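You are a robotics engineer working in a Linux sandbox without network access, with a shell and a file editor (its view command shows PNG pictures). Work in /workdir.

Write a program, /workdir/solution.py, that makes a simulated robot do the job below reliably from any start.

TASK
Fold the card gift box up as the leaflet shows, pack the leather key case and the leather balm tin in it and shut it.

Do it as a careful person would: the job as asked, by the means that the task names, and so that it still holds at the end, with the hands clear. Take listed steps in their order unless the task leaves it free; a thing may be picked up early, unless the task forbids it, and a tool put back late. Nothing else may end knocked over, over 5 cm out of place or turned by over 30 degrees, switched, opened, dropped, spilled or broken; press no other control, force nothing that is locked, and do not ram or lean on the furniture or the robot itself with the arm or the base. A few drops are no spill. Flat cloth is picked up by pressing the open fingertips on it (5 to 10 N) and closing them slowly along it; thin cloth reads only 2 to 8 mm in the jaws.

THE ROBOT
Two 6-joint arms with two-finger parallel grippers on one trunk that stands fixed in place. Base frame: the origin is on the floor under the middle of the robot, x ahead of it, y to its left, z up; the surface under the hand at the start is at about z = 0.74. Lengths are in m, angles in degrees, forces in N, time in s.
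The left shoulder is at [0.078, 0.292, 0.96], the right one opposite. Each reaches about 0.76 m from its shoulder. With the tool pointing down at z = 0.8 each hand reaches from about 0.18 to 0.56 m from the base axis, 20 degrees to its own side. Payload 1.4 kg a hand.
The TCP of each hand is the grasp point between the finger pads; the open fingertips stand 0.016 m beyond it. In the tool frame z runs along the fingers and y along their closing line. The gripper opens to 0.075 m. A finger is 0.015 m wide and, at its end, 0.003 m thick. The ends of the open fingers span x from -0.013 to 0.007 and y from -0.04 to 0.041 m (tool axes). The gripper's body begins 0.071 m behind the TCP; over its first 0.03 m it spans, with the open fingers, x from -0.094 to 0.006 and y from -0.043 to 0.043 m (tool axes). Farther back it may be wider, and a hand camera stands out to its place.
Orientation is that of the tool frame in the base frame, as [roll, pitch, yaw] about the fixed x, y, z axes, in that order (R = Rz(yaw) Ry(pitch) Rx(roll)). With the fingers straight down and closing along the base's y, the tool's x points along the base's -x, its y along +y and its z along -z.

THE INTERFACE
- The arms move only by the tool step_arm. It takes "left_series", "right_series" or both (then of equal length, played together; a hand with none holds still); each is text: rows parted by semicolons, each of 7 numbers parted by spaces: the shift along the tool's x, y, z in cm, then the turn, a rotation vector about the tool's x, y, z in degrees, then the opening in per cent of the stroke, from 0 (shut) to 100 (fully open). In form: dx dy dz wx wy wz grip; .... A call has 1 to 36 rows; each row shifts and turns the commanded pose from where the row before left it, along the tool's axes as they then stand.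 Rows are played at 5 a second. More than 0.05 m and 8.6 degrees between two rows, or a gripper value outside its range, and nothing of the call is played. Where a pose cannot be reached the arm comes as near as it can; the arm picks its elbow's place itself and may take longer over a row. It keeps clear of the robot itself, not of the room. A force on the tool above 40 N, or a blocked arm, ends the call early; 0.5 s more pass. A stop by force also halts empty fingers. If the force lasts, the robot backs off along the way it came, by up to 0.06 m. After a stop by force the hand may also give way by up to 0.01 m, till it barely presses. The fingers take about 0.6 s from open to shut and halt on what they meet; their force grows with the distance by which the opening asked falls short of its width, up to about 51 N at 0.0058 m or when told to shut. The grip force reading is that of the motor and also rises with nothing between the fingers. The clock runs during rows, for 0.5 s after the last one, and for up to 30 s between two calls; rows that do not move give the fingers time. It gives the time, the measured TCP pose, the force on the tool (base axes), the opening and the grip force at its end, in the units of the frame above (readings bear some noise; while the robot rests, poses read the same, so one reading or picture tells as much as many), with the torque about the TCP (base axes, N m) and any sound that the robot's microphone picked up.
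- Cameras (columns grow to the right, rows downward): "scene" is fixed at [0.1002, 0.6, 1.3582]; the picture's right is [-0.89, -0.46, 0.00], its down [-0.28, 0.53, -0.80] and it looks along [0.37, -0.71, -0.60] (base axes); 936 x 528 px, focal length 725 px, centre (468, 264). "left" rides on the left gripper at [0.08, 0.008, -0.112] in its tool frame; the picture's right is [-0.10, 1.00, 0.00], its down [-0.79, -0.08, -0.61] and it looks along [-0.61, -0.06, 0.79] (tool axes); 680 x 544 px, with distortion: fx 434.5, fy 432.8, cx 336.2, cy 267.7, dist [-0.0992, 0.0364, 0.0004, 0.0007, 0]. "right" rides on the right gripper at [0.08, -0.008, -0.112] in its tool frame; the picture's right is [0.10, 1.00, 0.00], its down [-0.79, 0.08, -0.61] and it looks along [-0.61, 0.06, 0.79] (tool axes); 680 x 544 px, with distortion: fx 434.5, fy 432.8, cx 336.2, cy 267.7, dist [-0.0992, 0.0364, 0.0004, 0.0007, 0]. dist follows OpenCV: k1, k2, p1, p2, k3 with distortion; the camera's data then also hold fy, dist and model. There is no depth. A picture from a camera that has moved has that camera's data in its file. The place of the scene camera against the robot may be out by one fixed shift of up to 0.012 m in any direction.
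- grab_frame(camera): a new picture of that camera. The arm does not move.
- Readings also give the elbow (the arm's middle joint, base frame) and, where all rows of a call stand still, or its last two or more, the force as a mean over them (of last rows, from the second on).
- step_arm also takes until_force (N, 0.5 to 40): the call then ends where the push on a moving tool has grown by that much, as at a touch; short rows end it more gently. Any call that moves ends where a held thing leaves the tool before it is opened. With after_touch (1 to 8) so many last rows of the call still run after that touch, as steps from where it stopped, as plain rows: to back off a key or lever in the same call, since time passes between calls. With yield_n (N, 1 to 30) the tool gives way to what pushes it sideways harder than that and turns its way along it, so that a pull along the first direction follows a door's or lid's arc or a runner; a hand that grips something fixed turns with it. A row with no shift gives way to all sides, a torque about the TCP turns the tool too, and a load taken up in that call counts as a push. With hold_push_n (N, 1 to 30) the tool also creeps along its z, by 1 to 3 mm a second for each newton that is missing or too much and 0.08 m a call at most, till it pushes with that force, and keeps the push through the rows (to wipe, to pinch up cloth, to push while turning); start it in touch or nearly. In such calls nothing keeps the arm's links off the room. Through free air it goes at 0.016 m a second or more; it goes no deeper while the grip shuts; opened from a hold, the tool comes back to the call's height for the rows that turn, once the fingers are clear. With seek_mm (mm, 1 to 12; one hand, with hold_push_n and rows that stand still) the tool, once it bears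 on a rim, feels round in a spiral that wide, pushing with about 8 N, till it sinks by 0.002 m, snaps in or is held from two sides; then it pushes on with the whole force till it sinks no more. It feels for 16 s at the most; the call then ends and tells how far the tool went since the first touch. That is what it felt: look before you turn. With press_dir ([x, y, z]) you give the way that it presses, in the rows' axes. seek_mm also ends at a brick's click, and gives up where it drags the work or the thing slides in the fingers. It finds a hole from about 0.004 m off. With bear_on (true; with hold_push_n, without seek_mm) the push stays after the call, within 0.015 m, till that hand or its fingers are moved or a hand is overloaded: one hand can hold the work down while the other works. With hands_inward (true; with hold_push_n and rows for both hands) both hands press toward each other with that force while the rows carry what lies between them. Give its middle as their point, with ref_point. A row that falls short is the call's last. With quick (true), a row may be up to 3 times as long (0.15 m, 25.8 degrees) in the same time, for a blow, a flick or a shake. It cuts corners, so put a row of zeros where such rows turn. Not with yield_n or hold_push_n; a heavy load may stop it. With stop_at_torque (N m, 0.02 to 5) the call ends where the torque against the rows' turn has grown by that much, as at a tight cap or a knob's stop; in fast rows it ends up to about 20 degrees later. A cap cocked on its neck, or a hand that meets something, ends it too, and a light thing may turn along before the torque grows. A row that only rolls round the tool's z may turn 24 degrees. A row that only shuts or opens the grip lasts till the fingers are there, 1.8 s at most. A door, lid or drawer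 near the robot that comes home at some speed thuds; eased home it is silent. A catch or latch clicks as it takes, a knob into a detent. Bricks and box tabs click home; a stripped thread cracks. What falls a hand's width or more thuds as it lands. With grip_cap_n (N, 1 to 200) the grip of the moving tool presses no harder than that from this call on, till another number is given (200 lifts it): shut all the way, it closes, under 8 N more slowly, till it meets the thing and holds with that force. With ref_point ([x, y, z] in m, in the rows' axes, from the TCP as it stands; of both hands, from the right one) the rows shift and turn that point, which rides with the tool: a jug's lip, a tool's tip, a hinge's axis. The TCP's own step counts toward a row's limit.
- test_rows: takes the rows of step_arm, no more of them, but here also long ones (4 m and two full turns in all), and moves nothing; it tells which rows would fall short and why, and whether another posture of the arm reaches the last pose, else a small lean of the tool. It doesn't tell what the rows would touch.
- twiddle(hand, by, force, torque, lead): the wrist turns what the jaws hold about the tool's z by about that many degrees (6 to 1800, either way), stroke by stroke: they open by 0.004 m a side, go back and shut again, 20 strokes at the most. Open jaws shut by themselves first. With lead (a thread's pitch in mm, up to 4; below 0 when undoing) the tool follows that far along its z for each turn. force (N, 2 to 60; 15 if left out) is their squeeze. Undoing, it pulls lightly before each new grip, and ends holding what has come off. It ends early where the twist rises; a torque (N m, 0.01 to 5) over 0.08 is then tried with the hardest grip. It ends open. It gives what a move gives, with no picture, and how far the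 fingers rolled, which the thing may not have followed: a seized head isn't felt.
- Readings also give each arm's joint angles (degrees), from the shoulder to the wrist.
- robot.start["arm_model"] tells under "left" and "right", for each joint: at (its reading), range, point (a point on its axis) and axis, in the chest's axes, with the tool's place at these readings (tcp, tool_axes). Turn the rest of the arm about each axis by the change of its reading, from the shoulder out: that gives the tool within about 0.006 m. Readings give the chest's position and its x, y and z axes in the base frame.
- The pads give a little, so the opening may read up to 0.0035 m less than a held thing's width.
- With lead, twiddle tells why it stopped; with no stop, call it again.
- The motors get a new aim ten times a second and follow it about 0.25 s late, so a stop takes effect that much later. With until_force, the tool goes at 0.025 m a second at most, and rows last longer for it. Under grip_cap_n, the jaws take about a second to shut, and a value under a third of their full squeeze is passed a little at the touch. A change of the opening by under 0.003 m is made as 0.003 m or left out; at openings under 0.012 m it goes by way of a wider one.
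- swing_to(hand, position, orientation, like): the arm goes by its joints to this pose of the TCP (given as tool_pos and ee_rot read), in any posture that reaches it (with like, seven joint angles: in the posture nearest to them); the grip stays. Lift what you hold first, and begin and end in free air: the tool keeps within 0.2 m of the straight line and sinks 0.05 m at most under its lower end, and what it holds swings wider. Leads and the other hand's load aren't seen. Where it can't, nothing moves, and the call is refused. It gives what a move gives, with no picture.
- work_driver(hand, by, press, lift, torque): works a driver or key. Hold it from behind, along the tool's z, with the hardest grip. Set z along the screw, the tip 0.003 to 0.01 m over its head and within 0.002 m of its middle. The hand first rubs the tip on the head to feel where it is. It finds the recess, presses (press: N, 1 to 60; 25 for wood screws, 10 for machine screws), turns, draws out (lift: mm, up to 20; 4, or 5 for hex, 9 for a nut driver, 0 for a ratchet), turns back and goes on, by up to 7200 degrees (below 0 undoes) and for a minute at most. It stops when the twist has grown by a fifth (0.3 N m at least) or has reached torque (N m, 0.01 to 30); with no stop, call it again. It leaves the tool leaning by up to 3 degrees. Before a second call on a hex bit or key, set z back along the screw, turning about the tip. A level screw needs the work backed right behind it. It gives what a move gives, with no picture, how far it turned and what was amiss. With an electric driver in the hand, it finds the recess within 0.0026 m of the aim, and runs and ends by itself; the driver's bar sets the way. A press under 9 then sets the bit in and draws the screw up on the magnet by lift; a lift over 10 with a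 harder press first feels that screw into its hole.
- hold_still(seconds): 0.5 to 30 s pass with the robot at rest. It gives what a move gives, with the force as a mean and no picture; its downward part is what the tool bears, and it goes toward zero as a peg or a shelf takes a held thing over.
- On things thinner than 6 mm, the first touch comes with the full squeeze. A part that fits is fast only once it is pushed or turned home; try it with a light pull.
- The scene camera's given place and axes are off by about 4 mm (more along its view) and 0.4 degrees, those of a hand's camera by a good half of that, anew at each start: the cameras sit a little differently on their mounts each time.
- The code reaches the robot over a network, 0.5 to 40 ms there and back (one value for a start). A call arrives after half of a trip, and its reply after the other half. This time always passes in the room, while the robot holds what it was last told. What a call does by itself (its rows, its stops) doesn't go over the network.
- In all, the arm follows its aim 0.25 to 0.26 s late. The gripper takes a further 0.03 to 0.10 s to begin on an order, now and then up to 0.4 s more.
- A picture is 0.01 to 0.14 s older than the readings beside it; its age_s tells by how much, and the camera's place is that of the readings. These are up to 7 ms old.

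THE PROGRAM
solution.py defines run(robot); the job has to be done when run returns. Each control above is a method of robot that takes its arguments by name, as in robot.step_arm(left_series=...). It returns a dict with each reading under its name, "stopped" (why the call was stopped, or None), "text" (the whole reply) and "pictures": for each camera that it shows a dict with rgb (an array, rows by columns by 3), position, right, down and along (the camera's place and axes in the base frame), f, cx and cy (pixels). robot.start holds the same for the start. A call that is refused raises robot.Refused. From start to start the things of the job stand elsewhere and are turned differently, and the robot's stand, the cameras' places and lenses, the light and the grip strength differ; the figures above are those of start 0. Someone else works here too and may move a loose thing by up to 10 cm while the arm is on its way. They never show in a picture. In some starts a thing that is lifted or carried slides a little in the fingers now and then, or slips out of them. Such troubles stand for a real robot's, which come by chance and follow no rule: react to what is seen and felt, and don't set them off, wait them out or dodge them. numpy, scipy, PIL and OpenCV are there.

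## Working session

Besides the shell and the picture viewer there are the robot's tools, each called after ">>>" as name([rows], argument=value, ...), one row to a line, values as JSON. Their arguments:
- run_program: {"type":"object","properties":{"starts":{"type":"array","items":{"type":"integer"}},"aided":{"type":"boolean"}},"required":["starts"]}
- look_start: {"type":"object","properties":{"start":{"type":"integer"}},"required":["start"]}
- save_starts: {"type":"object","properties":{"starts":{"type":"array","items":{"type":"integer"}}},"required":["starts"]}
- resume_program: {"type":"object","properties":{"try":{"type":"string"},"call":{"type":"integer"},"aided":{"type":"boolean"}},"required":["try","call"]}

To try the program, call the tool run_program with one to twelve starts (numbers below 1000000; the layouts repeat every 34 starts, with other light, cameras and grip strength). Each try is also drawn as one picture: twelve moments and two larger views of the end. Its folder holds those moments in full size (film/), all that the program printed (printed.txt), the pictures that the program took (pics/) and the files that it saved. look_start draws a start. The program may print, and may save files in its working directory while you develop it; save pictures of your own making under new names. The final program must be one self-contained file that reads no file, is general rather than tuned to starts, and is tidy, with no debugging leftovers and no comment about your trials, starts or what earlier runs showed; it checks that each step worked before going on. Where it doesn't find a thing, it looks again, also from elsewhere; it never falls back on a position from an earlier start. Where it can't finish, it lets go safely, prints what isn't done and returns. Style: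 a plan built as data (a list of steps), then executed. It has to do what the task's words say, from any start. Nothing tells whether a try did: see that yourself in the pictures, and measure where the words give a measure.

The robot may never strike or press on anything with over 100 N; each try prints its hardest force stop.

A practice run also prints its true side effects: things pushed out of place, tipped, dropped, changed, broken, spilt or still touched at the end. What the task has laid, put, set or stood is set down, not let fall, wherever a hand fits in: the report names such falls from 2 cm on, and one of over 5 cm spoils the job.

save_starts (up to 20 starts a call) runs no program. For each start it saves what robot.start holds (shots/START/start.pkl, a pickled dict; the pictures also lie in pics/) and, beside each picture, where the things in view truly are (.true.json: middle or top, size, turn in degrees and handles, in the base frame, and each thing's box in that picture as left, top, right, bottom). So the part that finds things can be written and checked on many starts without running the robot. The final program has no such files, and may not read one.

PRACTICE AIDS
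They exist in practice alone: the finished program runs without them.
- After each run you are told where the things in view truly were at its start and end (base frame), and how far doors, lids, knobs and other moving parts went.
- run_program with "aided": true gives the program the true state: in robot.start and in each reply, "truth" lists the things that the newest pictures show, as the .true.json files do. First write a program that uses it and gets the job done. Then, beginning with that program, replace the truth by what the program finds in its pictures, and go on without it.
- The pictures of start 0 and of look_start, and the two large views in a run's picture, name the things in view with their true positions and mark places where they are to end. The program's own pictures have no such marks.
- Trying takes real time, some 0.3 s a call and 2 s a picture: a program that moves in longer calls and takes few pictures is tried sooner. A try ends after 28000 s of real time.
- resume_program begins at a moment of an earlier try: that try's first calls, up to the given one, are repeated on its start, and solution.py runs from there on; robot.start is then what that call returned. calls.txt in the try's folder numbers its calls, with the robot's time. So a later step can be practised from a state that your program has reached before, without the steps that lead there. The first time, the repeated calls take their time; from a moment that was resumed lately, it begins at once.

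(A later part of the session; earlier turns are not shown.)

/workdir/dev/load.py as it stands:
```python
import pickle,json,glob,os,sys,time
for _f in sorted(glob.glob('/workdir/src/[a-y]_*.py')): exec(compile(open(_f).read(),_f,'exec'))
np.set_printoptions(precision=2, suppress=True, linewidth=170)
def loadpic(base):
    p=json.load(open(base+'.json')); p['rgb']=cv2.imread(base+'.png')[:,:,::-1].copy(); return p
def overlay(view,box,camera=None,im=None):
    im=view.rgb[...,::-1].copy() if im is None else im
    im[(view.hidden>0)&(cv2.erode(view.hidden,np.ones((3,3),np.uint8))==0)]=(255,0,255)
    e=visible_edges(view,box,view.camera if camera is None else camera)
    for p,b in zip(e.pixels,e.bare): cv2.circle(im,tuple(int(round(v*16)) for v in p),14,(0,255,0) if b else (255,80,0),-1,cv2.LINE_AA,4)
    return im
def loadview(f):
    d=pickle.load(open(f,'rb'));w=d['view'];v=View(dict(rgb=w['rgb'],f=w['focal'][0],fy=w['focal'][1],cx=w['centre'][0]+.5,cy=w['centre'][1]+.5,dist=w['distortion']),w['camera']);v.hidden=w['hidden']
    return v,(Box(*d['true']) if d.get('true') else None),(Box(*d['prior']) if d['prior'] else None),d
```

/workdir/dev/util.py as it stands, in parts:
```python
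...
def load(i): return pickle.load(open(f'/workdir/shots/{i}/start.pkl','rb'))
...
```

>>> run_program(starts=[4,5,6,7,8,11,12,25,32,33,34,37], aided=true)

```text
start 4: the program ran to its end; ended at 859 s after 362 calls; force stops 0; side effects: none; picture: runs/053_start4/film.png
truly, at the start (base frame, m): card gift box middle [0.479, -0.181, 0.741], turned 177.0 degrees; leather key case middle [0.637, 0.129, 0.75], turned 115.0 degrees; card gift box inside top [0.479, -0.182, 0.743], turned 177.0 degrees; leather balm tin middle [0.508, 0.139, 0.75], turned -89.0 degrees; card gift box right lid wing middle [0.368, -0.357, 0.741], turned to 0.0 degrees (shut 90.0, open 0.0); card gift box lid flap middle [0.464, -0.442, 0.741], turned to 0.0 degrees (shut 90.0, open 0.0); card gift box right back ear middle [0.362, -0.266, 0.741], turned to 0.0 degrees (shut 90.0, open 0.0); card gift box lid middle [0.469, -0.36, 0.741], turned to -0.0 degrees (shut 90.0, open 0.0); card gift box back wall middle [0.474, -0.273, 0.741], turned to -0.0 degrees (shut 90.0, open 0.0); card gift box right side middle [0.367, -0.174, 0.741], turned to -0.0 degrees (shut 90.0, open 0.0); card gift box left lid wing middle [0.569, -0.368, 0.741], turned to 0.0 degrees (shut 90.0, open 0.0)
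truly, at the end (base frame, m): card gift box middle [0.406, 0.017, 0.741], turned -180.0 degrees; card gift box right front ear middle [0.349, 0.08, 0.767], turned to 89.6 degrees (shut 90.0, open 0.0); card gift box wall top middle [0.406, 0.081, 0.793], turned to 83.2 degrees (shut 90.0, open 0.0)
truly, parts that move: card gift box right lid wing turns from 90 (shut) to 0 (open) degrees: 0 at the start, 0 to 159.2 on the way, 93 at the end; card gift box lid flap turns from 90 (shut) to 0 (open) degrees: 0 at the start, 0 to 118.7 on the way, 86.2 at the end; card gift box right back ear turns from 90 (shut) to 0 (open) degrees: 0 at the start, -24.6 to 155.6 on the way, 89.6 at the end; card gift box lid turns from 90 (shut) to 0 (open) degrees: -0 at the start, -0.5 to 93.5 on the way, 93.5 at the end; card gift box back wall turns from 90 (shut) to 0 (open) degrees: -0 at the start, -1.6 to 90.5 on the way, 87.6 at the end; card gift box right side turns from 90 (shut) to 0 (open) degrees: -0 at the start, -0 to 146.9 on the way, 89.8 at the end; card gift box left lid wing turns from 90 (shut) to 0 (open) degrees: 0 at the start, 0 to 162.5 on the way, 94.9 at the end; card gift box right front ear turns from 90 (shut) to 0 (open) degrees: -0 at the start, -24.3 to 152.3 on the way, 89.6 at the end

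start 5: the program ran to its end; ended at 914 s after 384 calls; force stops 1, the hardest at 40 N; side effects: none; picture: runs/053_start5/film.png
truly, at the start (base frame, m): card gift box middle [0.455, -0.19, 0.741], turned -179.0 degrees; leather key case middle [0.583, 0.0, 0.75], turned -119.0 degrees; card gift box inside top [0.455, -0.192, 0.743], turned -179.0 degrees; leather balm tin middle [0.459, 0.041, 0.75], turned -61.0 degrees; card gift box right back ear middle [0.345, -0.284, 0.741], turned to 0.0 degrees (shut 90.0, open 0.0); card gift box right lid wing middle [0.358, -0.375, 0.741], turned to 0.0 degrees (shut 90.0, open 0.0); card gift box back wall middle [0.457, -0.282, 0.741], turned to -0.0 degrees (shut 90.0, open 0.0); card gift box right side middle [0.343, -0.193, 0.741], turned to -0.0 degrees (shut 90.0, open 0.0); card gift box lid middle [0.459, -0.369, 0.741], turned to -0.0 degrees (shut 90.0, open 0.0); card gift box lid flap middle [0.461, -0.452, 0.741], turned to 0.0 degrees (shut 90.0, open 0.0); card gift box left back ear middle [0.569, -0.279, 0.741], turned to 0.0 degrees (shut 90.0, open 0.0); card gift box right front ear middle [0.341, -0.1, 0.741], turned to -0.0 degrees (shut 90.0, open 0.0); card gift box left lid wing middle [0.56, -0.37, 0.741], turned to 0.0 degrees (shut 90.0, open 0.0); card gift box front wall middle [0.453, -0.098, 0.741], turned to -0.0 degrees (shut 90.0, open 0.0); card gift box left side middle [0.567, -0.188, 0.741], turned to -0.0 degrees (shut 90.0, open 0.0); card gift box wall top middle [0.452, -0.069, 0.741], turned to -0.0 degrees (shut 90.0, open 0.0)
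truly, at the end (base frame, m): card gift box middle [0.4, 0.017, 0.741], turned 179.0 degrees; card gift box right front ear middle [0.343, 0.081, 0.767], turned to 89.6 degrees (shut 90.0, open 0.0); card gift box wall top middle [0.401, 0.081, 0.793], turned to 82.7 degrees (shut 90.0, open 0.0); card gift box front wall middle [0.401, 0.084, 0.767], turned to 89.5 degrees (shut 90.0, open 0.0)
truly, parts that move: card gift box right back ear turns from 90 (shut) to 0 (open) degrees: 0 at the start, -27.6 to 155.4 on the way, 89.5 at the end; card gift box right lid wing turns from 90 (shut) to 0 (open) degrees: 0 at the start, 0 to 160.8 on the way, 93.9 at the end; card gift box back wall turns from 90 (shut) to 0 (open) degrees: -0 at the start, -1.9 to 90.5 on the way, 87.6 at the end; card gift box right side turns from 90 (shut) to 0 (open) degrees: -0 at the start, -0 to 147.9 on the way, 89.8 at the end; card gift box lid turns from 90 (shut) to 0 (open) degrees: -0 at the start, -2 to 93.1 on the way, 93.1 at the end; card gift box lid flap turns from 90 (shut) to 0 (open) degrees: 0 at the start, 0 to 120.3 on the way, 86.6 at the end; card gift box left back ear turns from 90 (shut) to 0 (open) degrees: 0 at the start, -28.7 to 150.8 on the way, 89.5 at the end; card gift box right front ear turns from 90 (shut) to 0 (open) degrees: -0 at the start, -27.3 to 152.9 on the way, 89.6 at the end
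Trying to fold the other side up: the robot stopped early (stopped in row 6 (right hand): the force on the tool passed its limit at 40 N (the readings are from after the stop); the commanded pose is now the measured one)

start 6: the program ran to its end; ended at 905 s after 384 calls; force stops 1, the hardest at 40 N; side effects: none; picture: runs/053_start6/film.png
truly, at the start (base frame, m): card gift box middle [0.493, -0.204, 0.741], turned -149.0 degrees; leather key case middle [0.638, 0.017, 0.75], turned 158.0 degrees; card gift box inside top [0.494, -0.206, 0.743], turned -149.0 degrees; leather balm tin middle [0.477, 0.091, 0.75], turned -96.0 degrees; card gift box right side middle [0.397, -0.262, 0.741], turned to -0.0 degrees (shut 90.0, open 0.0); card gift box right front ear middle [0.35, -0.183, 0.741], turned to -0.0 degrees (shut 90.0, open 0.0); card gift box right back ear middle [0.445, -0.341, 0.741], turned to 0.0 degrees (shut 90.0, open 0.0); card gift box front wall middle [0.446, -0.125, 0.741], turned to -0.0 degrees (shut 90.0, open 0.0); card gift box back wall middle [0.541, -0.283, 0.741], turned to -0.0 degrees (shut 90.0, open 0.0); card gift box wall top middle [0.431, -0.101, 0.741], turned to -0.0 degrees (shut 90.0, open 0.0); card gift box right lid wing middle [0.501, -0.412, 0.741], turned to 0.0 degrees (shut 90.0, open 0.0); card gift box inner wall middle [0.416, -0.076, 0.741], turned to -0.0 degrees (shut 90.0, open 0.0); card gift box lid middle [0.586, -0.358, 0.741], turned to -0.0 degrees (shut 90.0, open 0.0); card gift box left side middle [0.589, -0.146, 0.741], turned to -0.0 degrees (shut 90.0, open 0.0); card gift box left front ear middle [0.541, -0.067, 0.741], turned to -0.0 degrees (shut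 90.0, open 0.0); card gift box left back ear middle [0.637, -0.225, 0.741], turned to 0.0 degrees (shut 90.0, open 0.0)
truly, at the end (base frame, m): card gift box middle [0.405, 0.014, 0.741], turned -180.0 degrees; card gift box right front ear middle [0.348, 0.077, 0.767], turned to 89.6 degrees (shut 90.0, open 0.0); card gift box wall top middle [0.405, 0.078, 0.793], turned to 80.4 degrees (shut 90.0, open 0.0); card gift box front wall middle [0.405, 0.081, 0.767], turned to 89.5 degrees (shut 90.0, open 0.0)
truly, parts that move: card gift box right side turns from 90 (shut) to 0 (open) degrees: -0 at the start, -0 to 147.4 on the way, 89.8 at the end; card gift box right front ear turns from 90 (shut) to 0 (open) degrees: -0 at the start, -26 to 152.3 on the way, 89.6 at the end; card gift box right back ear turns from 90 (shut) to 0 (open) degrees: 0 at the start, -26.4 to 156.5 on the way, 89.5 at the end; card gift box front wall turns from 90 (shut) to 0 (open) degrees: -0 at the start, -1.7 to 90.5 on the way, 89.5 at the end; card gift box back wall turns from 90 (shut) to 0 (open) degrees: -0 at the start, -1.6 to 90.5 on the way, 87.6 at the end; card gift box wall top turns from 90 (shut) to 0 (open) degrees: -0 at the start, -0.2 to 97.3 on the way, 80.4 at the end; card gift box right lid wing turns from 90 (shut) to 0 (open) degrees: 0 at the start, 0 to 160.4 on the way, 93.5 at the end; card gift box inner wall turns from 90 (shut) to 0 (open) degrees: -0 at the start, -0 to 108.3 on the way, 98.7 at the end
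Trying to fold the near wing: the robot stopped early (stopped in row 10 (right hand): the force on the tool passed its limit at 40 N (the readings are from after the stop); the commanded pose is now the measured one)

start 7: the program ran to its end; ended at 161 s after 91 calls; force stops 0; side effects: none; picture: runs/053_start7/film.png
truly, at the start (base frame, m): card gift box middle [0.377, -0.043, 0.741], turned -177.0 degrees; leather key case middle [0.469, 0.227, 0.75], turned -172.0 degrees; card gift box inside top [0.377, -0.045, 0.743], turned -177.0 degrees; leather balm tin middle [0.362, 0.222, 0.75], turned -115.0 degrees; card gift box right side middle [0.265, -0.049, 0.741], turned to -0.0 degrees (shut 90.0, open 0.0); card gift box right back ear middle [0.27, -0.14, 0.741], turned to 0.0 degrees (shut 90.0, open 0.0); card gift box right front ear middle [0.261, 0.044, 0.741], turned to -0.0 degrees (shut 90.0, open 0.0); card gift box back wall middle [0.382, -0.135, 0.741], turned to -0.0 degrees (shut 90.0, open 0.0); card gift box right lid wing middle [0.286, -0.23, 0.741], turned to 0.0 degrees (shut 90.0, open 0.0); card gift box front wall middle [0.373, 0.049, 0.741], turned to -0.0 degrees (shut 90.0, open 0.0); card gift box lid middle [0.386, -0.222, 0.741], turned to -0.0 degrees (shut 90.0, open 0.0); card gift box wall top middle [0.371, 0.078, 0.741], turned to -0.0 degrees (shut 90.0, open 0.0); card gift box inner wall middle [0.37, 0.106, 0.741], turned to -0.0 degrees (shut 90.0, open 0.0); card gift box left side middle [0.489, -0.037, 0.741], turned to -0.0 degrees (shut 90.0, open 0.0); card gift box left back ear middle [0.494, -0.129, 0.741], turned to 0.0 degrees (shut 90.0, open 0.0); card gift box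 lid flap middle [0.39, -0.304, 0.741], turned to 0.0 degrees (shut 90.0, open 0.0)
truly, at the end (base frame, m): card gift box middle [0.377, -0.043, 0.741], turned -177.0 degrees; leather key case middle [0.454, 0.372, 0.75], turned 180.0 degrees; card gift box inside top [0.377, -0.045, 0.743], turned -177.0 degrees; leather balm tin middle [0.347, 0.372, 0.75], turned -116.0 degrees; card gift box lid flap middle [0.39, -0.304, 0.741], turned to 0.0 degrees (shut 90.0, open 0.0); card gift box right lid wing middle [0.286, -0.23, 0.741], turned to 0.0 degrees (shut 90.0, open 0.0); card gift box lid middle [0.386, -0.222, 0.741], turned to -0.0 degrees (shut 90.0, open 0.0); card gift box right back ear middle [0.27, -0.14, 0.741], turned to 0.0 degrees (shut 90.0, open 0.0); card gift box left lid wing middle [0.487, -0.22, 0.741], turned to 0.0 degrees (shut 90.0, open 0.0); card gift box back wall middle [0.382, -0.135, 0.741], turned to -0.0 degrees (shut 90.0, open 0.0); card gift box inner wall middle [0.37, 0.106, 0.741], turned to -0.0 degrees (shut 90.0, open 0.0); card gift box wall top middle [0.371, 0.078, 0.741], turned to -0.0 degrees (shut 90.0, open 0.0)
truly, parts that move: card gift box right side turns from 90 (shut) to 0 (open) degrees: -0 at the start, -0 to -0 on the way, -0 at the end; card gift box right back ear turns from 90 (shut) to 0 (open) degrees: 0 at the start, 0 to 0 on the way, 0 at the end; card gift box right front ear turns from 90 (shut) to 0 (open) degrees: -0 at the start, -0 to -0 on the way, -0 at the end; card gift box back wall turns from 90 (shut) to 0 (open) degrees: -0 at the start, -0 to -0 on the way, -0 at the end; card gift box right lid wing turns from 90 (shut) to 0 (open) degrees: 0 at the start, 0 to 0 on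 the way, 0 at the end; card gift box front wall turns from 90 (shut) to 0 (open) degrees: -0 at the start, -0 to -0 on the way, -0 at the end; card gift box lid turns from 90 (shut) to 0 (open) degrees: -0 at the start, -0 to -0 on the way, -0 at the end; card gift box wall top turns from 90 (shut) to 0 (open) degrees: -0 at the start, -0 to -0 on the way, -0 at the end
Trying to fold one side up: there is no room to fold a side
Trying to fold one side up: there is no room to fold a side
Trying to fold one side up: there is no room to fold a side

start 8: the program ran to its end; ended at 921 s after 397 calls; force stops 1, the hardest at 40 N; side effects: none; picture: runs/053_start8/film.png
truly, at the start (base frame, m): card gift box middle [0.407, -0.038, 0.741], turned -170.0 degrees; leather key case middle [0.516, 0.215, 0.75], turned 30.0 degrees; card gift box inside top [0.407, -0.04, 0.743], turned -170.0 degrees; leather balm tin middle [0.405, 0.184, 0.75], turned -80.0 degrees; card gift box inner wall middle [0.381, 0.109, 0.741], turned to -0.0 degrees (shut 90.0, open 0.0); card gift box wall top middle [0.386, 0.081, 0.741], turned to -0.0 degrees (shut 90.0, open 0.0); card gift box lid flap middle [0.452, -0.296, 0.741], turned to 0.0 degrees (shut 90.0, open 0.0); card gift box front wall middle [0.391, 0.053, 0.741], turned to -0.0 degrees (shut 90.0, open 0.0); card gift box right front ear middle [0.28, 0.033, 0.741], turned to -0.0 degrees (shut 90.0, open 0.0); card gift box right lid wing middle [0.339, -0.235, 0.741], turned to 0.0 degrees (shut 90.0, open 0.0); card gift box left front ear middle [0.501, 0.072, 0.741], turned to -0.0 degrees (shut 90.0, open 0.0); card gift box lid middle [0.438, -0.215, 0.741], turned to -0.0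 degrees (shut 90.0, open 0.0); card gift box right side middle [0.296, -0.058, 0.741], turned to -0.0 degrees (shut 90.0, open 0.0); card gift box left side middle [0.517, -0.019, 0.741], turned to -0.0 degrees (shut 90.0, open 0.0); card gift box right back ear middle [0.312, -0.148, 0.741], turned to 0.0 degrees (shut 90.0, open 0.0); card gift box left lid wing middle [0.538, -0.2, 0.741], turned to 0.0 degrees (shut 90.0, open 0.0)
truly, at the end (base frame, m): card gift box middle [0.399, 0.015, 0.741], turned -180.0 degrees; card gift box right front ear middle [0.341, 0.078, 0.767], turned to 89.6 degrees (shut 90.0, open 0.0); card gift box wall top middle [0.399, 0.079, 0.793], turned to 83.0 degrees (shut 90.0, open 0.0)
truly, parts that move: card gift box inner wall turns from 90 (shut) to 0 (open) degrees: -0 at the start, -0.1 to 108.4 on the way, 96.1 at the end; card gift box wall top turns from 90 (shut) to 0 (open) degrees: -0 at the start, -0.1 to 97.4 on the way, 83 at the end; card gift box lid flap turns from 90 (shut) to 0 (open) degrees: 0 at the start, 0 to 120.4 on the way, 86.5 at the end; card gift box front wall turns from 90 (shut) to 0 (open) degrees: -0 at the start, -2.5 to 90.4 on the way, 89.5 at the end; card gift box right front ear turns from 90 (shut) to 0 (open) degrees: -0 at the start, -25.5 to 152 on the way, 89.6 at the end; card gift box right lid wing turns from 90 (shut) to 0 (open) degrees: 0 at the start, 0 to 160.3 on the way, 93.6 at the end; card gift box left front ear turns from 90 (shut) to 0 (open) degrees: -0 at the start, -27.8 to 148.4 on the way, 89.6 at the end; card gift box lid turns from 90 (shut) to 0 (open) degrees: -0 at the start, -0.3 to 93.3 on the way, 93.3 at the end
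Trying to fold the other side up: the robot stopped early (stopped in row 1 (right hand): the force on the tool passed its limit at 40 N (the readings are from after the stop); the commanded pose is now the measured one)

start 11: the program ran to its end; ended at 865 s after 371 calls; force stops 1, the hardest at 40 N; side effects: none; picture: runs/053_start11/film.png
truly, at the start (base frame, m): card gift box middle [0.439, 0.047, 0.741], turned -161.0 degrees; leather key case middle [0.531, 0.297, 0.75], turned -107.0 degrees; card gift box inside top [0.439, 0.046, 0.743], turned -161.0 degrees; leather balm tin middle [0.407, 0.284, 0.75], turned -59.0 degrees; card gift box right side middle [0.333, 0.01, 0.741], turned to -0.0 degrees (shut 90.0, open 0.0); card gift box right back ear middle [0.364, -0.076, 0.741], turned to 0.0 degrees (shut 90.0, open 0.0); card gift box right front ear middle [0.302, 0.097, 0.741], turned to -0.0 degrees (shut 90.0, open 0.0); card gift box right lid wing middle [0.404, -0.158, 0.741], turned to 0.0 degrees (shut 90.0, open 0.0); card gift box inner wall middle [0.389, 0.188, 0.741], turned to -0.0 degrees (shut 90.0, open 0.0); card gift box back wall middle [0.469, -0.04, 0.741], turned to -0.0 degrees (shut 90.0, open 0.0); card gift box wall top middle [0.398, 0.162, 0.741], turned to -0.0 degrees (shut 90.0, open 0.0); card gift box front wall middle [0.408, 0.134, 0.741], turned to -0.0 degrees (shut 90.0, open 0.0); card gift box lid middle [0.498, -0.122, 0.741], turned to -0.0 degrees (shut 90.0, open 0.0); card gift box left front ear middle [0.514, 0.172, 0.741], turned to -0.0 degrees (shut 90.0, open 0.0); card gift box left side middle [0.544, 0.085, 0.741], turned to -0.0 degrees (shut 90.0,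 open 0.0); card gift box lid flap middle [0.526, -0.199, 0.741], turned to 0.0 degrees (shut 90.0, open 0.0)
truly, at the end (base frame, m): card gift box middle [0.397, 0.014, 0.741], turned 179.0 degrees; card gift box right front ear middle [0.341, 0.078, 0.767], turned to 89.6 degrees (shut 90.0, open 0.0); card gift box wall top middle [0.398, 0.078, 0.793], turned to 87.8 degrees (shut 90.0, open 0.0)
truly, parts that move: card gift box right side turns from 90 (shut) to 0 (open) degrees: -0 at the start, -0 to 147.1 on the way, 89.8 at the end; card gift box right back ear turns from 90 (shut) to 0 (open) degrees: 0 at the start, -25.4 to 155.4 on the way, 89.5 at the end; card gift box right front ear turns from 90 (shut) to 0 (open) degrees: -0 at the start, -25.1 to 152.7 on the way, 89.6 at the end; card gift box right lid wing turns from 90 (shut) to 0 (open) degrees: 0 at the start, 0 to 162.4 on the way, 94.5 at the end; card gift box inner wall turns from 90 (shut) to 0 (open) degrees: -0 at the start, -0.1 to 101 on the way, 91.4 at the end; card gift box back wall turns from 90 (shut) to 0 (open) degrees: -0 at the start, -1.6 to 90.5 on the way, 87.6 at the end; card gift box wall top turns from 90 (shut) to 0 (open) degrees: -0 at the start, -0.1 to 97.5 on the way, 87.8 at the end; card gift box front wall turns from 90 (shut) to 0 (open) degrees: -0 at the start, -3.2 to 90.5 on the way, 89.4 at the end
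Trying to roll the front wall over the ears: the robot stopped early (stopped in row 4 (left hand): the force on the tool passed its limit at 40 N (the readings are from after the stop); the commanded pose is now the measured one)

start 12: the program ran to its end; ended at 875 s after 380 calls; force stops 0; side effects: none; picture: runs/053_start12/film.png
truly, at the start (base frame, m): card gift box middle [0.437, -0.006, 0.741], turned 168.0 degrees; leather key case middle [0.585, 0.298, 0.75], turned -43.0 degrees; card gift box inside top [0.436, -0.008, 0.743], turned 168.0 degrees; leather balm tin middle [0.48, 0.27, 0.75], turned -121.0 degrees; card gift box lid flap middle [0.384, -0.263, 0.741], turned to 0.0 degrees (shut 90.0, open 0.0); card gift box lid middle [0.4, -0.182, 0.741], turned to -0.0 degrees (shut 90.0, open 0.0); card gift box left lid wing middle [0.499, -0.205, 0.741], turned to 0.0 degrees (shut 90.0, open 0.0); card gift box right lid wing middle [0.301, -0.164, 0.741], turned to 0.0 degrees (shut 90.0, open 0.0); card gift box back wall middle [0.418, -0.097, 0.741], turned to -0.0 degrees (shut 90.0, open 0.0); card gift box left back ear middle [0.528, -0.119, 0.741], turned to 0.0 degrees (shut 90.0, open 0.0); card gift box right back ear middle [0.309, -0.073, 0.741], turned to 0.0 degrees (shut 90.0, open 0.0)
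truly, at the end (base frame, m): card gift box middle [0.404, 0.013, 0.741], turned -179.0 degrees; card gift box right front ear middle [0.346, 0.075, 0.767], turned to 89.6 degrees (shut 90.0, open 0.0); card gift box wall top middle [0.404, 0.076, 0.793], turned to 88.3 degrees (shut 90.0, open 0.0); card gift box front wall middle [0.403, 0.08, 0.767], turned to 89.4 degrees (shut 90.0, open 0.0)
truly, parts that move: card gift box lid flap turns from 90 (shut) to 0 (open) degrees: 0 at the start, 0 to 115.6 on the way, 85.7 at the end; card gift box lid turns from 90 (shut) to 0 (open) degrees: -0 at the start, -1 to 94 on the way, 94 at the end; card gift box left lid wing turns from 90 (shut) to 0 (open) degrees: 0 at the start, 0 to 156.2 on the way, 89.1 at the end; card gift box right lid wing turns from 90 (shut) to 0 (open) degrees: 0 at the start, 0 to 160.3 on the way, 91.5 at the end; card gift box back wall turns from 90 (shut) to 0 (open) degrees: -0 at the start, -1.5 to 90.5 on the way, 87.6 at the end; card gift box left back ear turns from 90 (shut) to 0 (open) degrees: 0 at the start, -23.8 to 150.2 on the way, 89.5 at the end; card gift box right back ear turns from 90 (shut) to 0 (open) degrees: 0 at the start, -24.6 to 156.1 on the way, 89.5 at the end; card gift box right front ear turns from 90 (shut) to 0 (open) degrees: -0 at the start, -24.3 to 152.1 on the way, 89.6 at the end

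start 25: the program ran to its end; ended at 928 s after 405 calls; force stops 0; side effects: none; picture: runs/053_start25/film.png
truly, at the start (base frame, m): card gift box middle [0.49, -0.078, 0.741], turned 150.0 degrees; leather key case middle [0.626, 0.16, 0.75], turned 65.0 degrees; card gift box inside top [0.489, -0.079, 0.743], turned 150.0 degrees; leather balm tin middle [0.534, 0.166, 0.75], turned -91.0 degrees; card gift box lid flap middle [0.361, -0.305, 0.741], turned to 0.0 degrees (shut 90.0, open 0.0); card gift box lid middle [0.402, -0.234, 0.741], turned to -0.0 degrees (shut 90.0, open 0.0); card gift box right lid wing middle [0.312, -0.187, 0.741], turned to 0.0 degrees (shut 90.0, open 0.0); card gift box left lid wing middle [0.488, -0.286, 0.741], turned to 0.0 degrees (shut 90.0, open 0.0); card gift box back wall middle [0.445, -0.158, 0.741], turned to -0.0 degrees (shut 90.0, open 0.0)
truly, at the end (base frame, m): card gift box middle [0.411, 0.017, 0.741], turned 180.0 degrees; card gift box right front ear middle [0.354, 0.08, 0.767], turned to 89.6 degrees (shut 90.0, open 0.0); card gift box wall top middle [0.412, 0.08, 0.793], turned to 81.8 degrees (shut 90.0, open 0.0)
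truly, parts that move: card gift box lid flap turns from 90 (shut) to 0 (open) degrees: 0 at the start, 0 to 121.3 on the way, 86.1 at the end; card gift box lid turns from 90 (shut) to 0 (open) degrees: -0 at the start, -1.6 to 93.7 on the way, 93.7 at the end; card gift box right lid wing turns from 90 (shut) to 0 (open) degrees: 0 at the start, 0 to 162.9 on the way, 94.4 at the end; card gift box left lid wing turns from 90 (shut) to 0 (open) degrees: 0 at the start, 0 to 161.5 on the way, 94.2 at the end; card gift box back wall turns from 90 (shut) to 0 (open) degrees: -0 at the start, -1.4 to 90.5 on the way, 87.6 at the end; card gift box right back ear turns from 90 (shut) to 0 (open) degrees: 0 at the start, -27.6 to 155.7 on the way, 89.5 at the end; card gift box left back ear turns from 90 (shut) to 0 (open) degrees: 0 at the start, -24.9 to 149.9 on the way, 89.5 at the end; card gift box right front ear turns from 90 (shut) to 0 (open) degrees: -0 at the start, -27.3 to 152.5 on the way, 89.6 at the end
Trying to put the key case aside: the key case is not between the fingers

start 32: the program ran to its end; ended at 872 s after 379 calls; force stops 0; side effects: none; picture: runs/053_start32/film.png
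truly, at the start (base frame, m): card gift box middle [0.344, -0.029, 0.741], turned -177.0 degrees; leather key case middle [0.478, 0.202, 0.75], turned 31.0 degrees; card gift box inside top [0.344, -0.031, 0.743], turned -177.0 degrees; leather balm tin middle [0.321, 0.215, 0.75], turned -77.0 degrees; card gift box right side middle [0.232, -0.036, 0.741], turned to -0.0 degrees (shut 90.0, open 0.0); card gift box right back ear middle [0.238, -0.127, 0.741], turned to 0.0 degrees (shut 90.0, open 0.0); card gift box back wall middle [0.35, -0.121, 0.741], turned to -0.0 degrees (shut 90.0, open 0.0); card gift box right front ear middle [0.227, 0.057, 0.741], turned to -0.0 degrees (shut 90.0, open 0.0); card gift box front wall middle [0.338, 0.063, 0.741], turned to -0.0 degrees (shut 90.0, open 0.0); card gift box inner wall middle [0.335, 0.121, 0.741], turned to -0.0 degrees (shut 90.0, open 0.0); card gift box wall top middle [0.337, 0.092, 0.741], turned to -0.0 degrees (shut 90.0, open 0.0); card gift box right lid wing middle [0.254, -0.217, 0.741], turned to 0.0 degrees (shut 90.0, open 0.0); card gift box lid middle [0.355, -0.208, 0.741], turned to -0.0 degrees (shut 90.0, open 0.0); card gift box left side middle [0.456, -0.022, 0.741], turned to -0.0 degrees (shut 90.0, open 0.0); card gift box left back ear middle [0.461, -0.114, 0.741], turned to 0.0 degrees (shut 90.0, open 0.0); card gift box left front ear middle [0.45, 0.07, 0.741], turned to -0.0 degrees (shut 90.0, open 0.0)
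truly, at the end (base frame, m): card gift box middle [0.401, 0.019, 0.741], turned -179.0 degrees; card gift box right front ear middle [0.343, 0.082, 0.767], turned to 89.6 degrees (shut 90.0, open 0.0); card gift box wall top middle [0.4, 0.082, 0.793], turned to 78.9 degrees (shut 90.0, open 0.0); card gift box front wall middle [0.4, 0.086, 0.767], turned to 89.6 degrees (shut 90.0, open 0.0)
truly, parts that move: card gift box right side turns from 90 (shut) to 0 (open) degrees: -0 at the start, -0 to 146.8 on the way, 89.8 at the end; card gift box right back ear turns from 90 (shut) to 0 (open) degrees: 0 at the start, -24.4 to 156 on the way, 89.6 at the end; card gift box back wall turns from 90 (shut) to 0 (open) degrees: -0 at the start, -1.8 to 90.5 on the way, 87.6 at the end; card gift box right front ear turns from 90 (shut) to 0 (open) degrees: -0 at the start, -24.1 to 152.8 on the way, 89.6 at the end; card gift box front wall turns from 90 (shut) to 0 (open) degrees: -0 at the start, -1.4 to 90.5 on the way, 89.6 at the end; card gift box inner wall turns from 90 (shut) to 0 (open) degrees: -0 at the start, -0 to 109 on the way, 100.1 at the end; card gift box wall top turns from 90 (shut) to 0 (open) degrees: -0 at the start, -0.1 to 97.5 on the way, 78.9 at the end; card gift box right lid wing turns from 90 (shut) to 0 (open) degrees: 0 at the start, 0 to 156.8 on the way, 90.9 at the end

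start 33: the program ran to its end; ended at 905 s after 385 calls; force stops 0; side effects: none; picture: runs/053_start33/film.png
truly, at the start (base frame, m): card gift box middle [0.495, -0.111, 0.741], turned -174.0 degrees; leather key case middle [0.617, 0.165, 0.75], turned -92.0 degrees; card gift box inside top [0.495, -0.113, 0.743], turned -174.0 degrees; leather balm tin middle [0.51, 0.128, 0.75], turned -72.0 degrees; card gift box right side middle [0.383, -0.124, 0.741], turned to -0.0 degrees (shut 90.0, open 0.0); card gift box right front ear middle [0.373, -0.032, 0.741], turned to -0.0 degrees (shut 90.0, open 0.0); card gift box right back ear middle [0.393, -0.215, 0.741], turned to 0.0 degrees (shut 90.0, open 0.0); card gift box inner wall middle [0.478, 0.037, 0.741], turned to -0.0 degrees (shut 90.0, open 0.0); card gift box front wall middle [0.484, -0.02, 0.741], turned to -0.0 degrees (shut 90.0, open 0.0); card gift box wall top middle [0.481, 0.009, 0.741], turned to -0.0 degrees (shut 90.0, open 0.0); card gift box back wall middle [0.505, -0.203, 0.741], turned to -0.0 degrees (shut 90.0, open 0.0); card gift box right lid wing middle [0.414, -0.303, 0.741], turned to 0.0 degrees (shut 90.0, open 0.0); card gift box lid middle [0.514, -0.29, 0.741], turned to -0.0 degrees (shut 90.0, open 0.0); card gift box left side middle [0.606, -0.099, 0.741], turned to -0.0 degrees (shut 90.0, open 0.0); card gift box left front ear middle [0.596, -0.007, 0.741], turned to -0.0 degrees (shut 90.0, open 0.0); card gift box left back ear middle [0.616, -0.19, 0.741], turned to 0.0 degrees (shut 90.0, open 0.0)
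truly, at the end (base frame, m): card gift box middle [0.41, 0.016, 0.741], turned 179.0 degrees; card gift box right front ear middle [0.353, 0.08, 0.767], turned to 89.6 degrees (shut 90.0, open 0.0); card gift box wall top middle [0.411, 0.079, 0.793], turned to 80.2 degrees (shut 90.0, open 0.0)
truly, parts that move: card gift box right side turns from 90 (shut) to 0 (open) degrees: -0 at the start, -0 to 148 on the way, 89.8 at the end; card gift box right front ear turns from 90 (shut) to 0 (open) degrees: -0 at the start, -27.6 to 152.9 on the way, 89.6 at the end; card gift box right back ear turns from 90 (shut) to 0 (open) degrees: 0 at the start, -27.8 to 155.5 on the way, 89.5 at the end; card gift box inner wall turns from 90 (shut) to 0 (open) degrees: -0 at the start, -0 to 101.2 on the way, 98.8 at the end; card gift box front wall turns from 90 (shut) to 0 (open) degrees: -0 at the start, -1.7 to 90.4 on the way, 89.5 at the end; card gift box wall top turns from 90 (shut) to 0 (open) degrees: -0 at the start, -0.1 to 97.4 on the way, 80.2 at the end; card gift box back wall turns from 90 (shut) to 0 (open) degrees: -0 at the start, -1.3 to 90.5 on the way, 87.6 at the end; card gift box right lid wing turns from 90 (shut) to 0 (open) degrees: 0 at the start, 0 to 160.2 on the way, 93.3 at the end

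start 34: the program ran to its end; ended at 936 s after 410 calls; force stops 1, the hardest at 40 N; side effects: none; picture: runs/053_start34/film.png
truly, at the start (base frame, m): card gift box middle [0.315, -0.047, 0.741], turned 164.0 degrees; leather key case middle [0.485, 0.186, 0.75], turned -106.0 degrees; card gift box inside top [0.315, -0.049, 0.743], turned 164.0 degrees; leather balm tin middle [0.388, 0.195, 0.75], turned -122.0 degrees; card gift box back wall middle [0.289, -0.136, 0.741], turned to -0.0 degrees (shut 90.0, open 0.0); card gift box left side middle [0.423, -0.079, 0.741], turned to -0.0 degrees (shut 90.0, open 0.0); card gift box left back ear middle [0.397, -0.167, 0.741], turned to 0.0 degrees (shut 90.0, open 0.0); card gift box right side middle [0.207, -0.015, 0.741], turned to -0.0 degrees (shut 90.0, open 0.0); card gift box right back ear middle [0.182, -0.104, 0.741], turned to 0.0 degrees (shut 90.0, open 0.0); card gift box front wall middle [0.341, 0.041, 0.741], turned to -0.0 degrees (shut 90.0, open 0.0); card gift box lid middle [0.264, -0.219, 0.741], turned to -0.0 degrees (shut 90.0, open 0.0); card gift box wall top middle [0.349, 0.069, 0.741], turned to -0.0 degrees (shut 90.0, open 0.0); card gift box left front ear middle [0.449, 0.01, 0.741], turned to -0.0 degrees (shut 90.0, open 0.0); card gift box left lid wing middle [0.36, -0.25, 0.741], turned to 0.0 degrees (shut 90.0, open 0.0); card gift box right front ear middle [0.234, 0.073, 0.741], turned to -0.0 degrees (shut 90.0, open 0.0); card gift box inner wall middle [0.357, 0.096, 0.741], turned to -0.0 degrees (shut 90.0, open 0.0)
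truly, at the end (base frame, m): card gift box middle [0.392, 0.016, 0.741], turned 180.0 degrees; card gift box right front ear middle [0.335, 0.079, 0.767], turned to 89.6 degrees (shut 90.0, open 0.0); card gift box wall top middle [0.392, 0.079, 0.793], turned to 83.7 degrees (shut 90.0, open 0.0); card gift box front wall middle [0.392, 0.083, 0.767], turned to 89.5 degrees (shut 90.0, open 0.0)
truly, parts that move: card gift box back wall turns from 90 (shut) to 0 (open) degrees: -0 at the start, -1.8 to 90.5 on the way, 87.6 at the end; card gift box left side turns from 90 (shut) to 0 (open) degrees: -0 at the start, -0 to 148.9 on the way, 89.8 at the end; card gift box left back ear turns from 90 (shut) to 0 (open) degrees: 0 at the start, -29.5 to 153.1 on the way, 89.5 at the end; card gift box right side turns from 90 (shut) to 0 (open) degrees: -0 at the start, -0 to 147.2 on the way, 89.8 at the end; card gift box right back ear turns from 90 (shut) to 0 (open) degrees: 0 at the start, -24.7 to 155.7 on the way, 89.5 at the end; card gift box front wall turns from 90 (shut) to 0 (open) degrees: -0 at the start, -2.2 to 90.4 on the way, 89.5 at the end; card gift box lid turns from 90 (shut) to 0 (open) degrees: -0 at the start, -0.2 to 93.3 on the way, 93.3 at the end; card gift box wall top turns from 90 (shut) to 0 (open) degrees: -0 at the start, -0 to 97.4 on the way, 83.7 at the end
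Trying to find the blank, the leaflet and the things: the blank does not show well
Trying to fold the other side up: the robot stopped early (stopped in row 5 (right hand): the force on the tool passed its limit at 40 N (the readings are from after the stop); the commanded pose is now the measured one)

start 37: the program ran to its end; ended at 850 s after 365 calls; force stops 0; side effects: none; picture: runs/053_start37/film.png
truly, at the start (base frame, m): card gift box middle [0.349, -0.044, 0.741], turned -152.0 degrees; leather key case middle [0.488, 0.27, 0.75], turned 83.0 degrees; card gift box inside top [0.349, -0.046, 0.743], turned -152.0 degrees; leather balm tin middle [0.357, 0.184, 0.75], turned -100.0 degrees; card gift box right side middle [0.25, -0.098, 0.741], turned to -0.0 degrees (shut 90.0, open 0.0); card gift box right front ear middle [0.206, -0.016, 0.741], turned to -0.0 degrees (shut 90.0, open 0.0); card gift box front wall middle [0.305, 0.037, 0.741], turned to -0.0 degrees (shut 90.0, open 0.0); card gift box wall top middle [0.291, 0.062, 0.741], turned to -0.0 degrees (shut 90.0, open 0.0); card gift box inner wall middle [0.277, 0.087, 0.741], turned to -0.0 degrees (shut 90.0, open 0.0); card gift box left front ear middle [0.403, 0.091, 0.741], turned to -0.0 degrees (shut 90.0, open 0.0); card gift box right back ear middle [0.294, -0.178, 0.741], turned to 0.0 degrees (shut 90.0, open 0.0); card gift box back wall middle [0.393, -0.125, 0.741], turned to -0.0 degrees (shut 90.0, open 0.0); card gift box left side middle [0.447, 0.009, 0.741], turned to -0.0 degrees (shut 90.0, open 0.0); card gift box left back ear middle [0.491, -0.071, 0.741], turned to 0.0 degrees (shut 90.0, open 0.0); card gift box right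 lid wing middle [0.347, -0.252, 0.741], turned to 0.0 degrees (shut 90.0, open 0.0); card gift box lid middle [0.434, -0.202, 0.741], turned to -0.0 degrees (shut 90.0, open 0.0)
truly, at the end (base frame, m): card gift box middle [0.404, 0.015, 0.741], turned -180.0 degrees; card gift box right front ear middle [0.347, 0.079, 0.767], turned to 89.6 degrees (shut 90.0, open 0.0); card gift box wall top middle [0.404, 0.079, 0.793], turned to 87.2 degrees (shut 90.0, open 0.0); card gift box front wall middle [0.404, 0.082, 0.767], turned to 89.4 degrees (shut 90.0, open 0.0)
truly, parts that move: card gift box right side turns from 90 (shut) to 0 (open) degrees: -0 at the start, -0 to 147.2 on the way, 89.8 at the end; card gift box right front ear turns from 90 (shut) to 0 (open) degrees: -0 at the start, -25 to 152.7 on the way, 89.6 at the end; card gift box front wall turns from 90 (shut) to 0 (open) degrees: -0 at the start, -2.5 to 90.4 on the way, 89.4 at the end; card gift box wall top turns from 90 (shut) to 0 (open) degrees: -0 at the start, -0.1 to 97.3 on the way, 87.2 at the end; card gift box inner wall turns from 90 (shut) to 0 (open) degrees: -0 at the start, -0.1 to 101.9 on the way, 92 at the end; card gift box left front ear turns from 90 (shut) to 0 (open) degrees: -0 at the start, -26.4 to 147.9 on the way, 89.6 at the end; card gift box right back ear turns from 90 (shut) to 0 (open) degrees: 0 at the start, -25.3 to 155.3 on the way, 89.5 at the end; card gift box back wall turns from 90 (shut) to 0 (open) degrees: -0 at the start, -1.7 to 90.5 on the way, 87.6 at the end
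```

```bash
cd /workdir; grep -h "^DONE\|GAVE" runs/053_*/log.txt; for d in runs/053_*; do tail -1 $d/printed.txt; done; python3 dev/brief.py 053_start7 | cut -c1-250; ls runs/053_start4/film
```

```text
DONE fr=89 to=88 in=91 ba=88 li=94 fl=86 s+=90 fe+=90 be+=90 w+=94 s-=90 fe-=90 be-=90 w-=91
DONE fr=89 to=88 in=91 ba=88 li=94 fl=86 s+=90 fe+=90 be+=90 w+=92 s-=90 fe-=90 be-=90 w-=89
DONE fr=90 to=82 in=97 ba=88 li=94 fl=86 s+=90 fe+=90 be+=90 w+=94 s-=90 fe-=90 be-=90 w-=94
DONE fr=90 to=79 in=100 ba=88 li=94 fl=86 s+=90 fe+=90 be+=90 w+=91 s-=90 fe-=90 be-=90 w-=92
DONE fr=90 to=80 in=99 ba=88 li=94 fl=86 s+=90 fe+=90 be+=90 w+=93 s-=90 fe-=90 be-=90 w-=93
DONE fr=90 to=84 in=95 ba=88 li=93 fl=86 s+=90 fe+=90 be+=90 w+=94 s-=90 fe-=90 be-=90 w-=92
DONE fr=89 to=87 in=92 ba=88 li=93 fl=86 s+=90 fe+=90 be+=90 w+=91 s-=90 fe-=90 be-=90 w-=93
DONE fr=90 to=83 in=96 ba=88 li=94 fl=86 s+=90 fe+=90 be+=90 w+=93 s-=90 fe-=90 be-=90 w-=95
DONE fr=90 to=83 in=96 ba=88 li=93 fl=87 s+=90 fe+=90 be+=90 w+=94 s-=90 fe-=90 be-=90 w-=94
DONE fr=90 to=80 in=99 ba=88 li=94 fl=86 s+=90 fe+=90 be+=90 w+=94 s-=90 fe-=90 be-=90 w-=93
GAVE UP fold one side up
DONE fr=90 to=83 in=96 ba=88 li=93 fl=86 s+=90 fe+=90 be+=90 w+=94 s-=90 fe-=90 be-=90 w-=96
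Trying to roll the front wall over the ears: the robot stopped early (stopped in row 4 (left hand): the force on the tool passed its limit at 40 N (the readings are from after the stop); the commanded pose is now the measured one)
Trying to put the key case aside: the key case is not between the fingers
Trying to fold the other side up: the robot stopped early (stopped in row 5 (right hand): the force on the tool passed its limit at 40 N (the readings are from after the stop); the commanded pose is now the measured one)
Trying to fold the other side up: the robot stopped early (stopped in row 6 (right hand): the force on the tool passed its limit at 40 N (the readings are from after the stop); the commanded pose is now the measured one)
Trying to fold the near wing: the robot stopped early (stopped in row 10 (right hand): the force on the tool passed its limit at 40 N (the readings are from after the stop); the commanded pose is now the measured one)
Trying to fold one side up: there is no room to fold a side
Trying to fold the other side up: the robot stopped early (stopped in row 1 (right hand): the force on the tool passed its limit at 40 N (the readings are from after the stop); the commanded pose is now the measured one)
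== 053_start7
find the blank, the leaflet and the things @0 t=0: <6 miss 1.09> <22 miss 1.22> 
put the balm tin aside @44 t=74: <0.79 [0 2] -0 z750> <0.80 [-1 4] -0 z750> 
put the key case aside @56 t=99: <0.70 [-1 5] -0 z750> <0.71 [-2 4] -1 z750> 
fold one side up @66 t=116: 
    PRINT Trying to fold one side up: there is no room to fold a side 
    PRINT Trying to fold one side up: there is no room to fold a side 
    PRINT Trying to fold one side up: there is no room to fold a side 
    GAVE UP fold one side up
00_0s.png
01_40s.png
02_68s.png
03_112s.png
04_163s.png
05_204s.png
06_293s.png
07_362s.png
08_502s.png
09_692s.png
10_768s.png
11_859s.png
```

View /workdir/runs/053_start32/film.png

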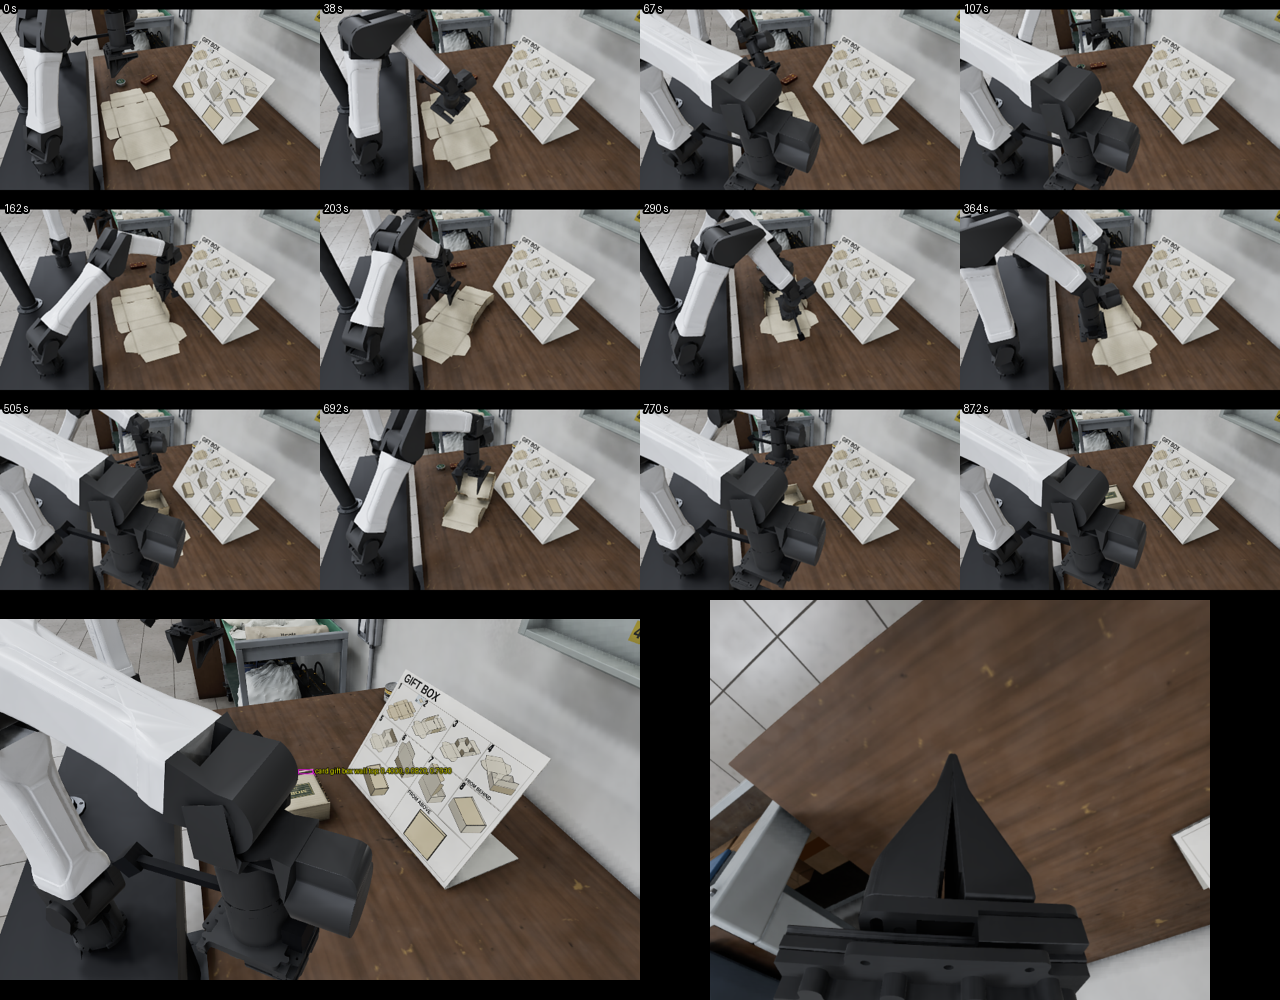

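```bash
cd /workdir; python3 - <<'E'
exec(open('dev/load.py').read())
ims=[]
for s in (32,6):
    fs=sorted(glob.glob('runs/053_start%d/views/*.pkl'%s))
    ims+=[loadview(f)[0].rgb[...,::-1] for f in fs[-2:]]
cv2.imwrite('tmp/v.png',np.vstack([np.hstack(ims[:2]),np.hstack(ims[2:])]))
E
ls -la tmp/leaf.png; grep -v "^ *[0-9]* \(find\|look\)" runs/053_start7/log.txt | head -12 | cut -c1-200
```

```text
-rw-r--r-- 1 agent agent 1854539 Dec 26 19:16 tmp/leaf.png
STEP find the blank, the leaflet and the things call 0 t=0 06:16:22
  9 calibrated 6 miss 1.09 376 -46 183 table [180 596 612 -68 18] line 371 gauge [-1 -3] -0.0 lens [0. 0. 0.] [0. 0. 0.]
  44 calibrated 22 miss 1.22 371 -46 183 table [176 596 604 -64 18] line 363 gauge [-6 -2] -0.0 lens [0.9 1.2 0.4] [ 0.6 -1.8  1.8]
STEP put the balm tin aside call 44 t=74 06:19:21
   chose put_aside:21 L ((180, 0, 0), 0) room 76
  47 take:2 L[4 -268 37] a[-2 0 2] F[1 0 3] g74.7/0 | 371 -46 183  
  51 take:4 L[4 -269 3] a[-1 1 0] F[-2 0 1] g74.7/0 | 371 -46 183  
  52 take:6 L[4 -269 2] a[-1 1 2] F[1 0 1] g50.9/21 | 371 -46 183  
  53 put_aside:28 L[11 -421 3] a[0 0 0] F[0 0 2] g50.9/21 | 371 -46 183  
  54 put_aside:29 L[8 -422 53] a[2 0 0] F[3 0 -1] g74.9/0 | 371 -46 183  
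STEP put the key case aside call 56 t=99 06:20:08
   chose put_aside:21 L ((195, 0, 0), 0) room 21
```

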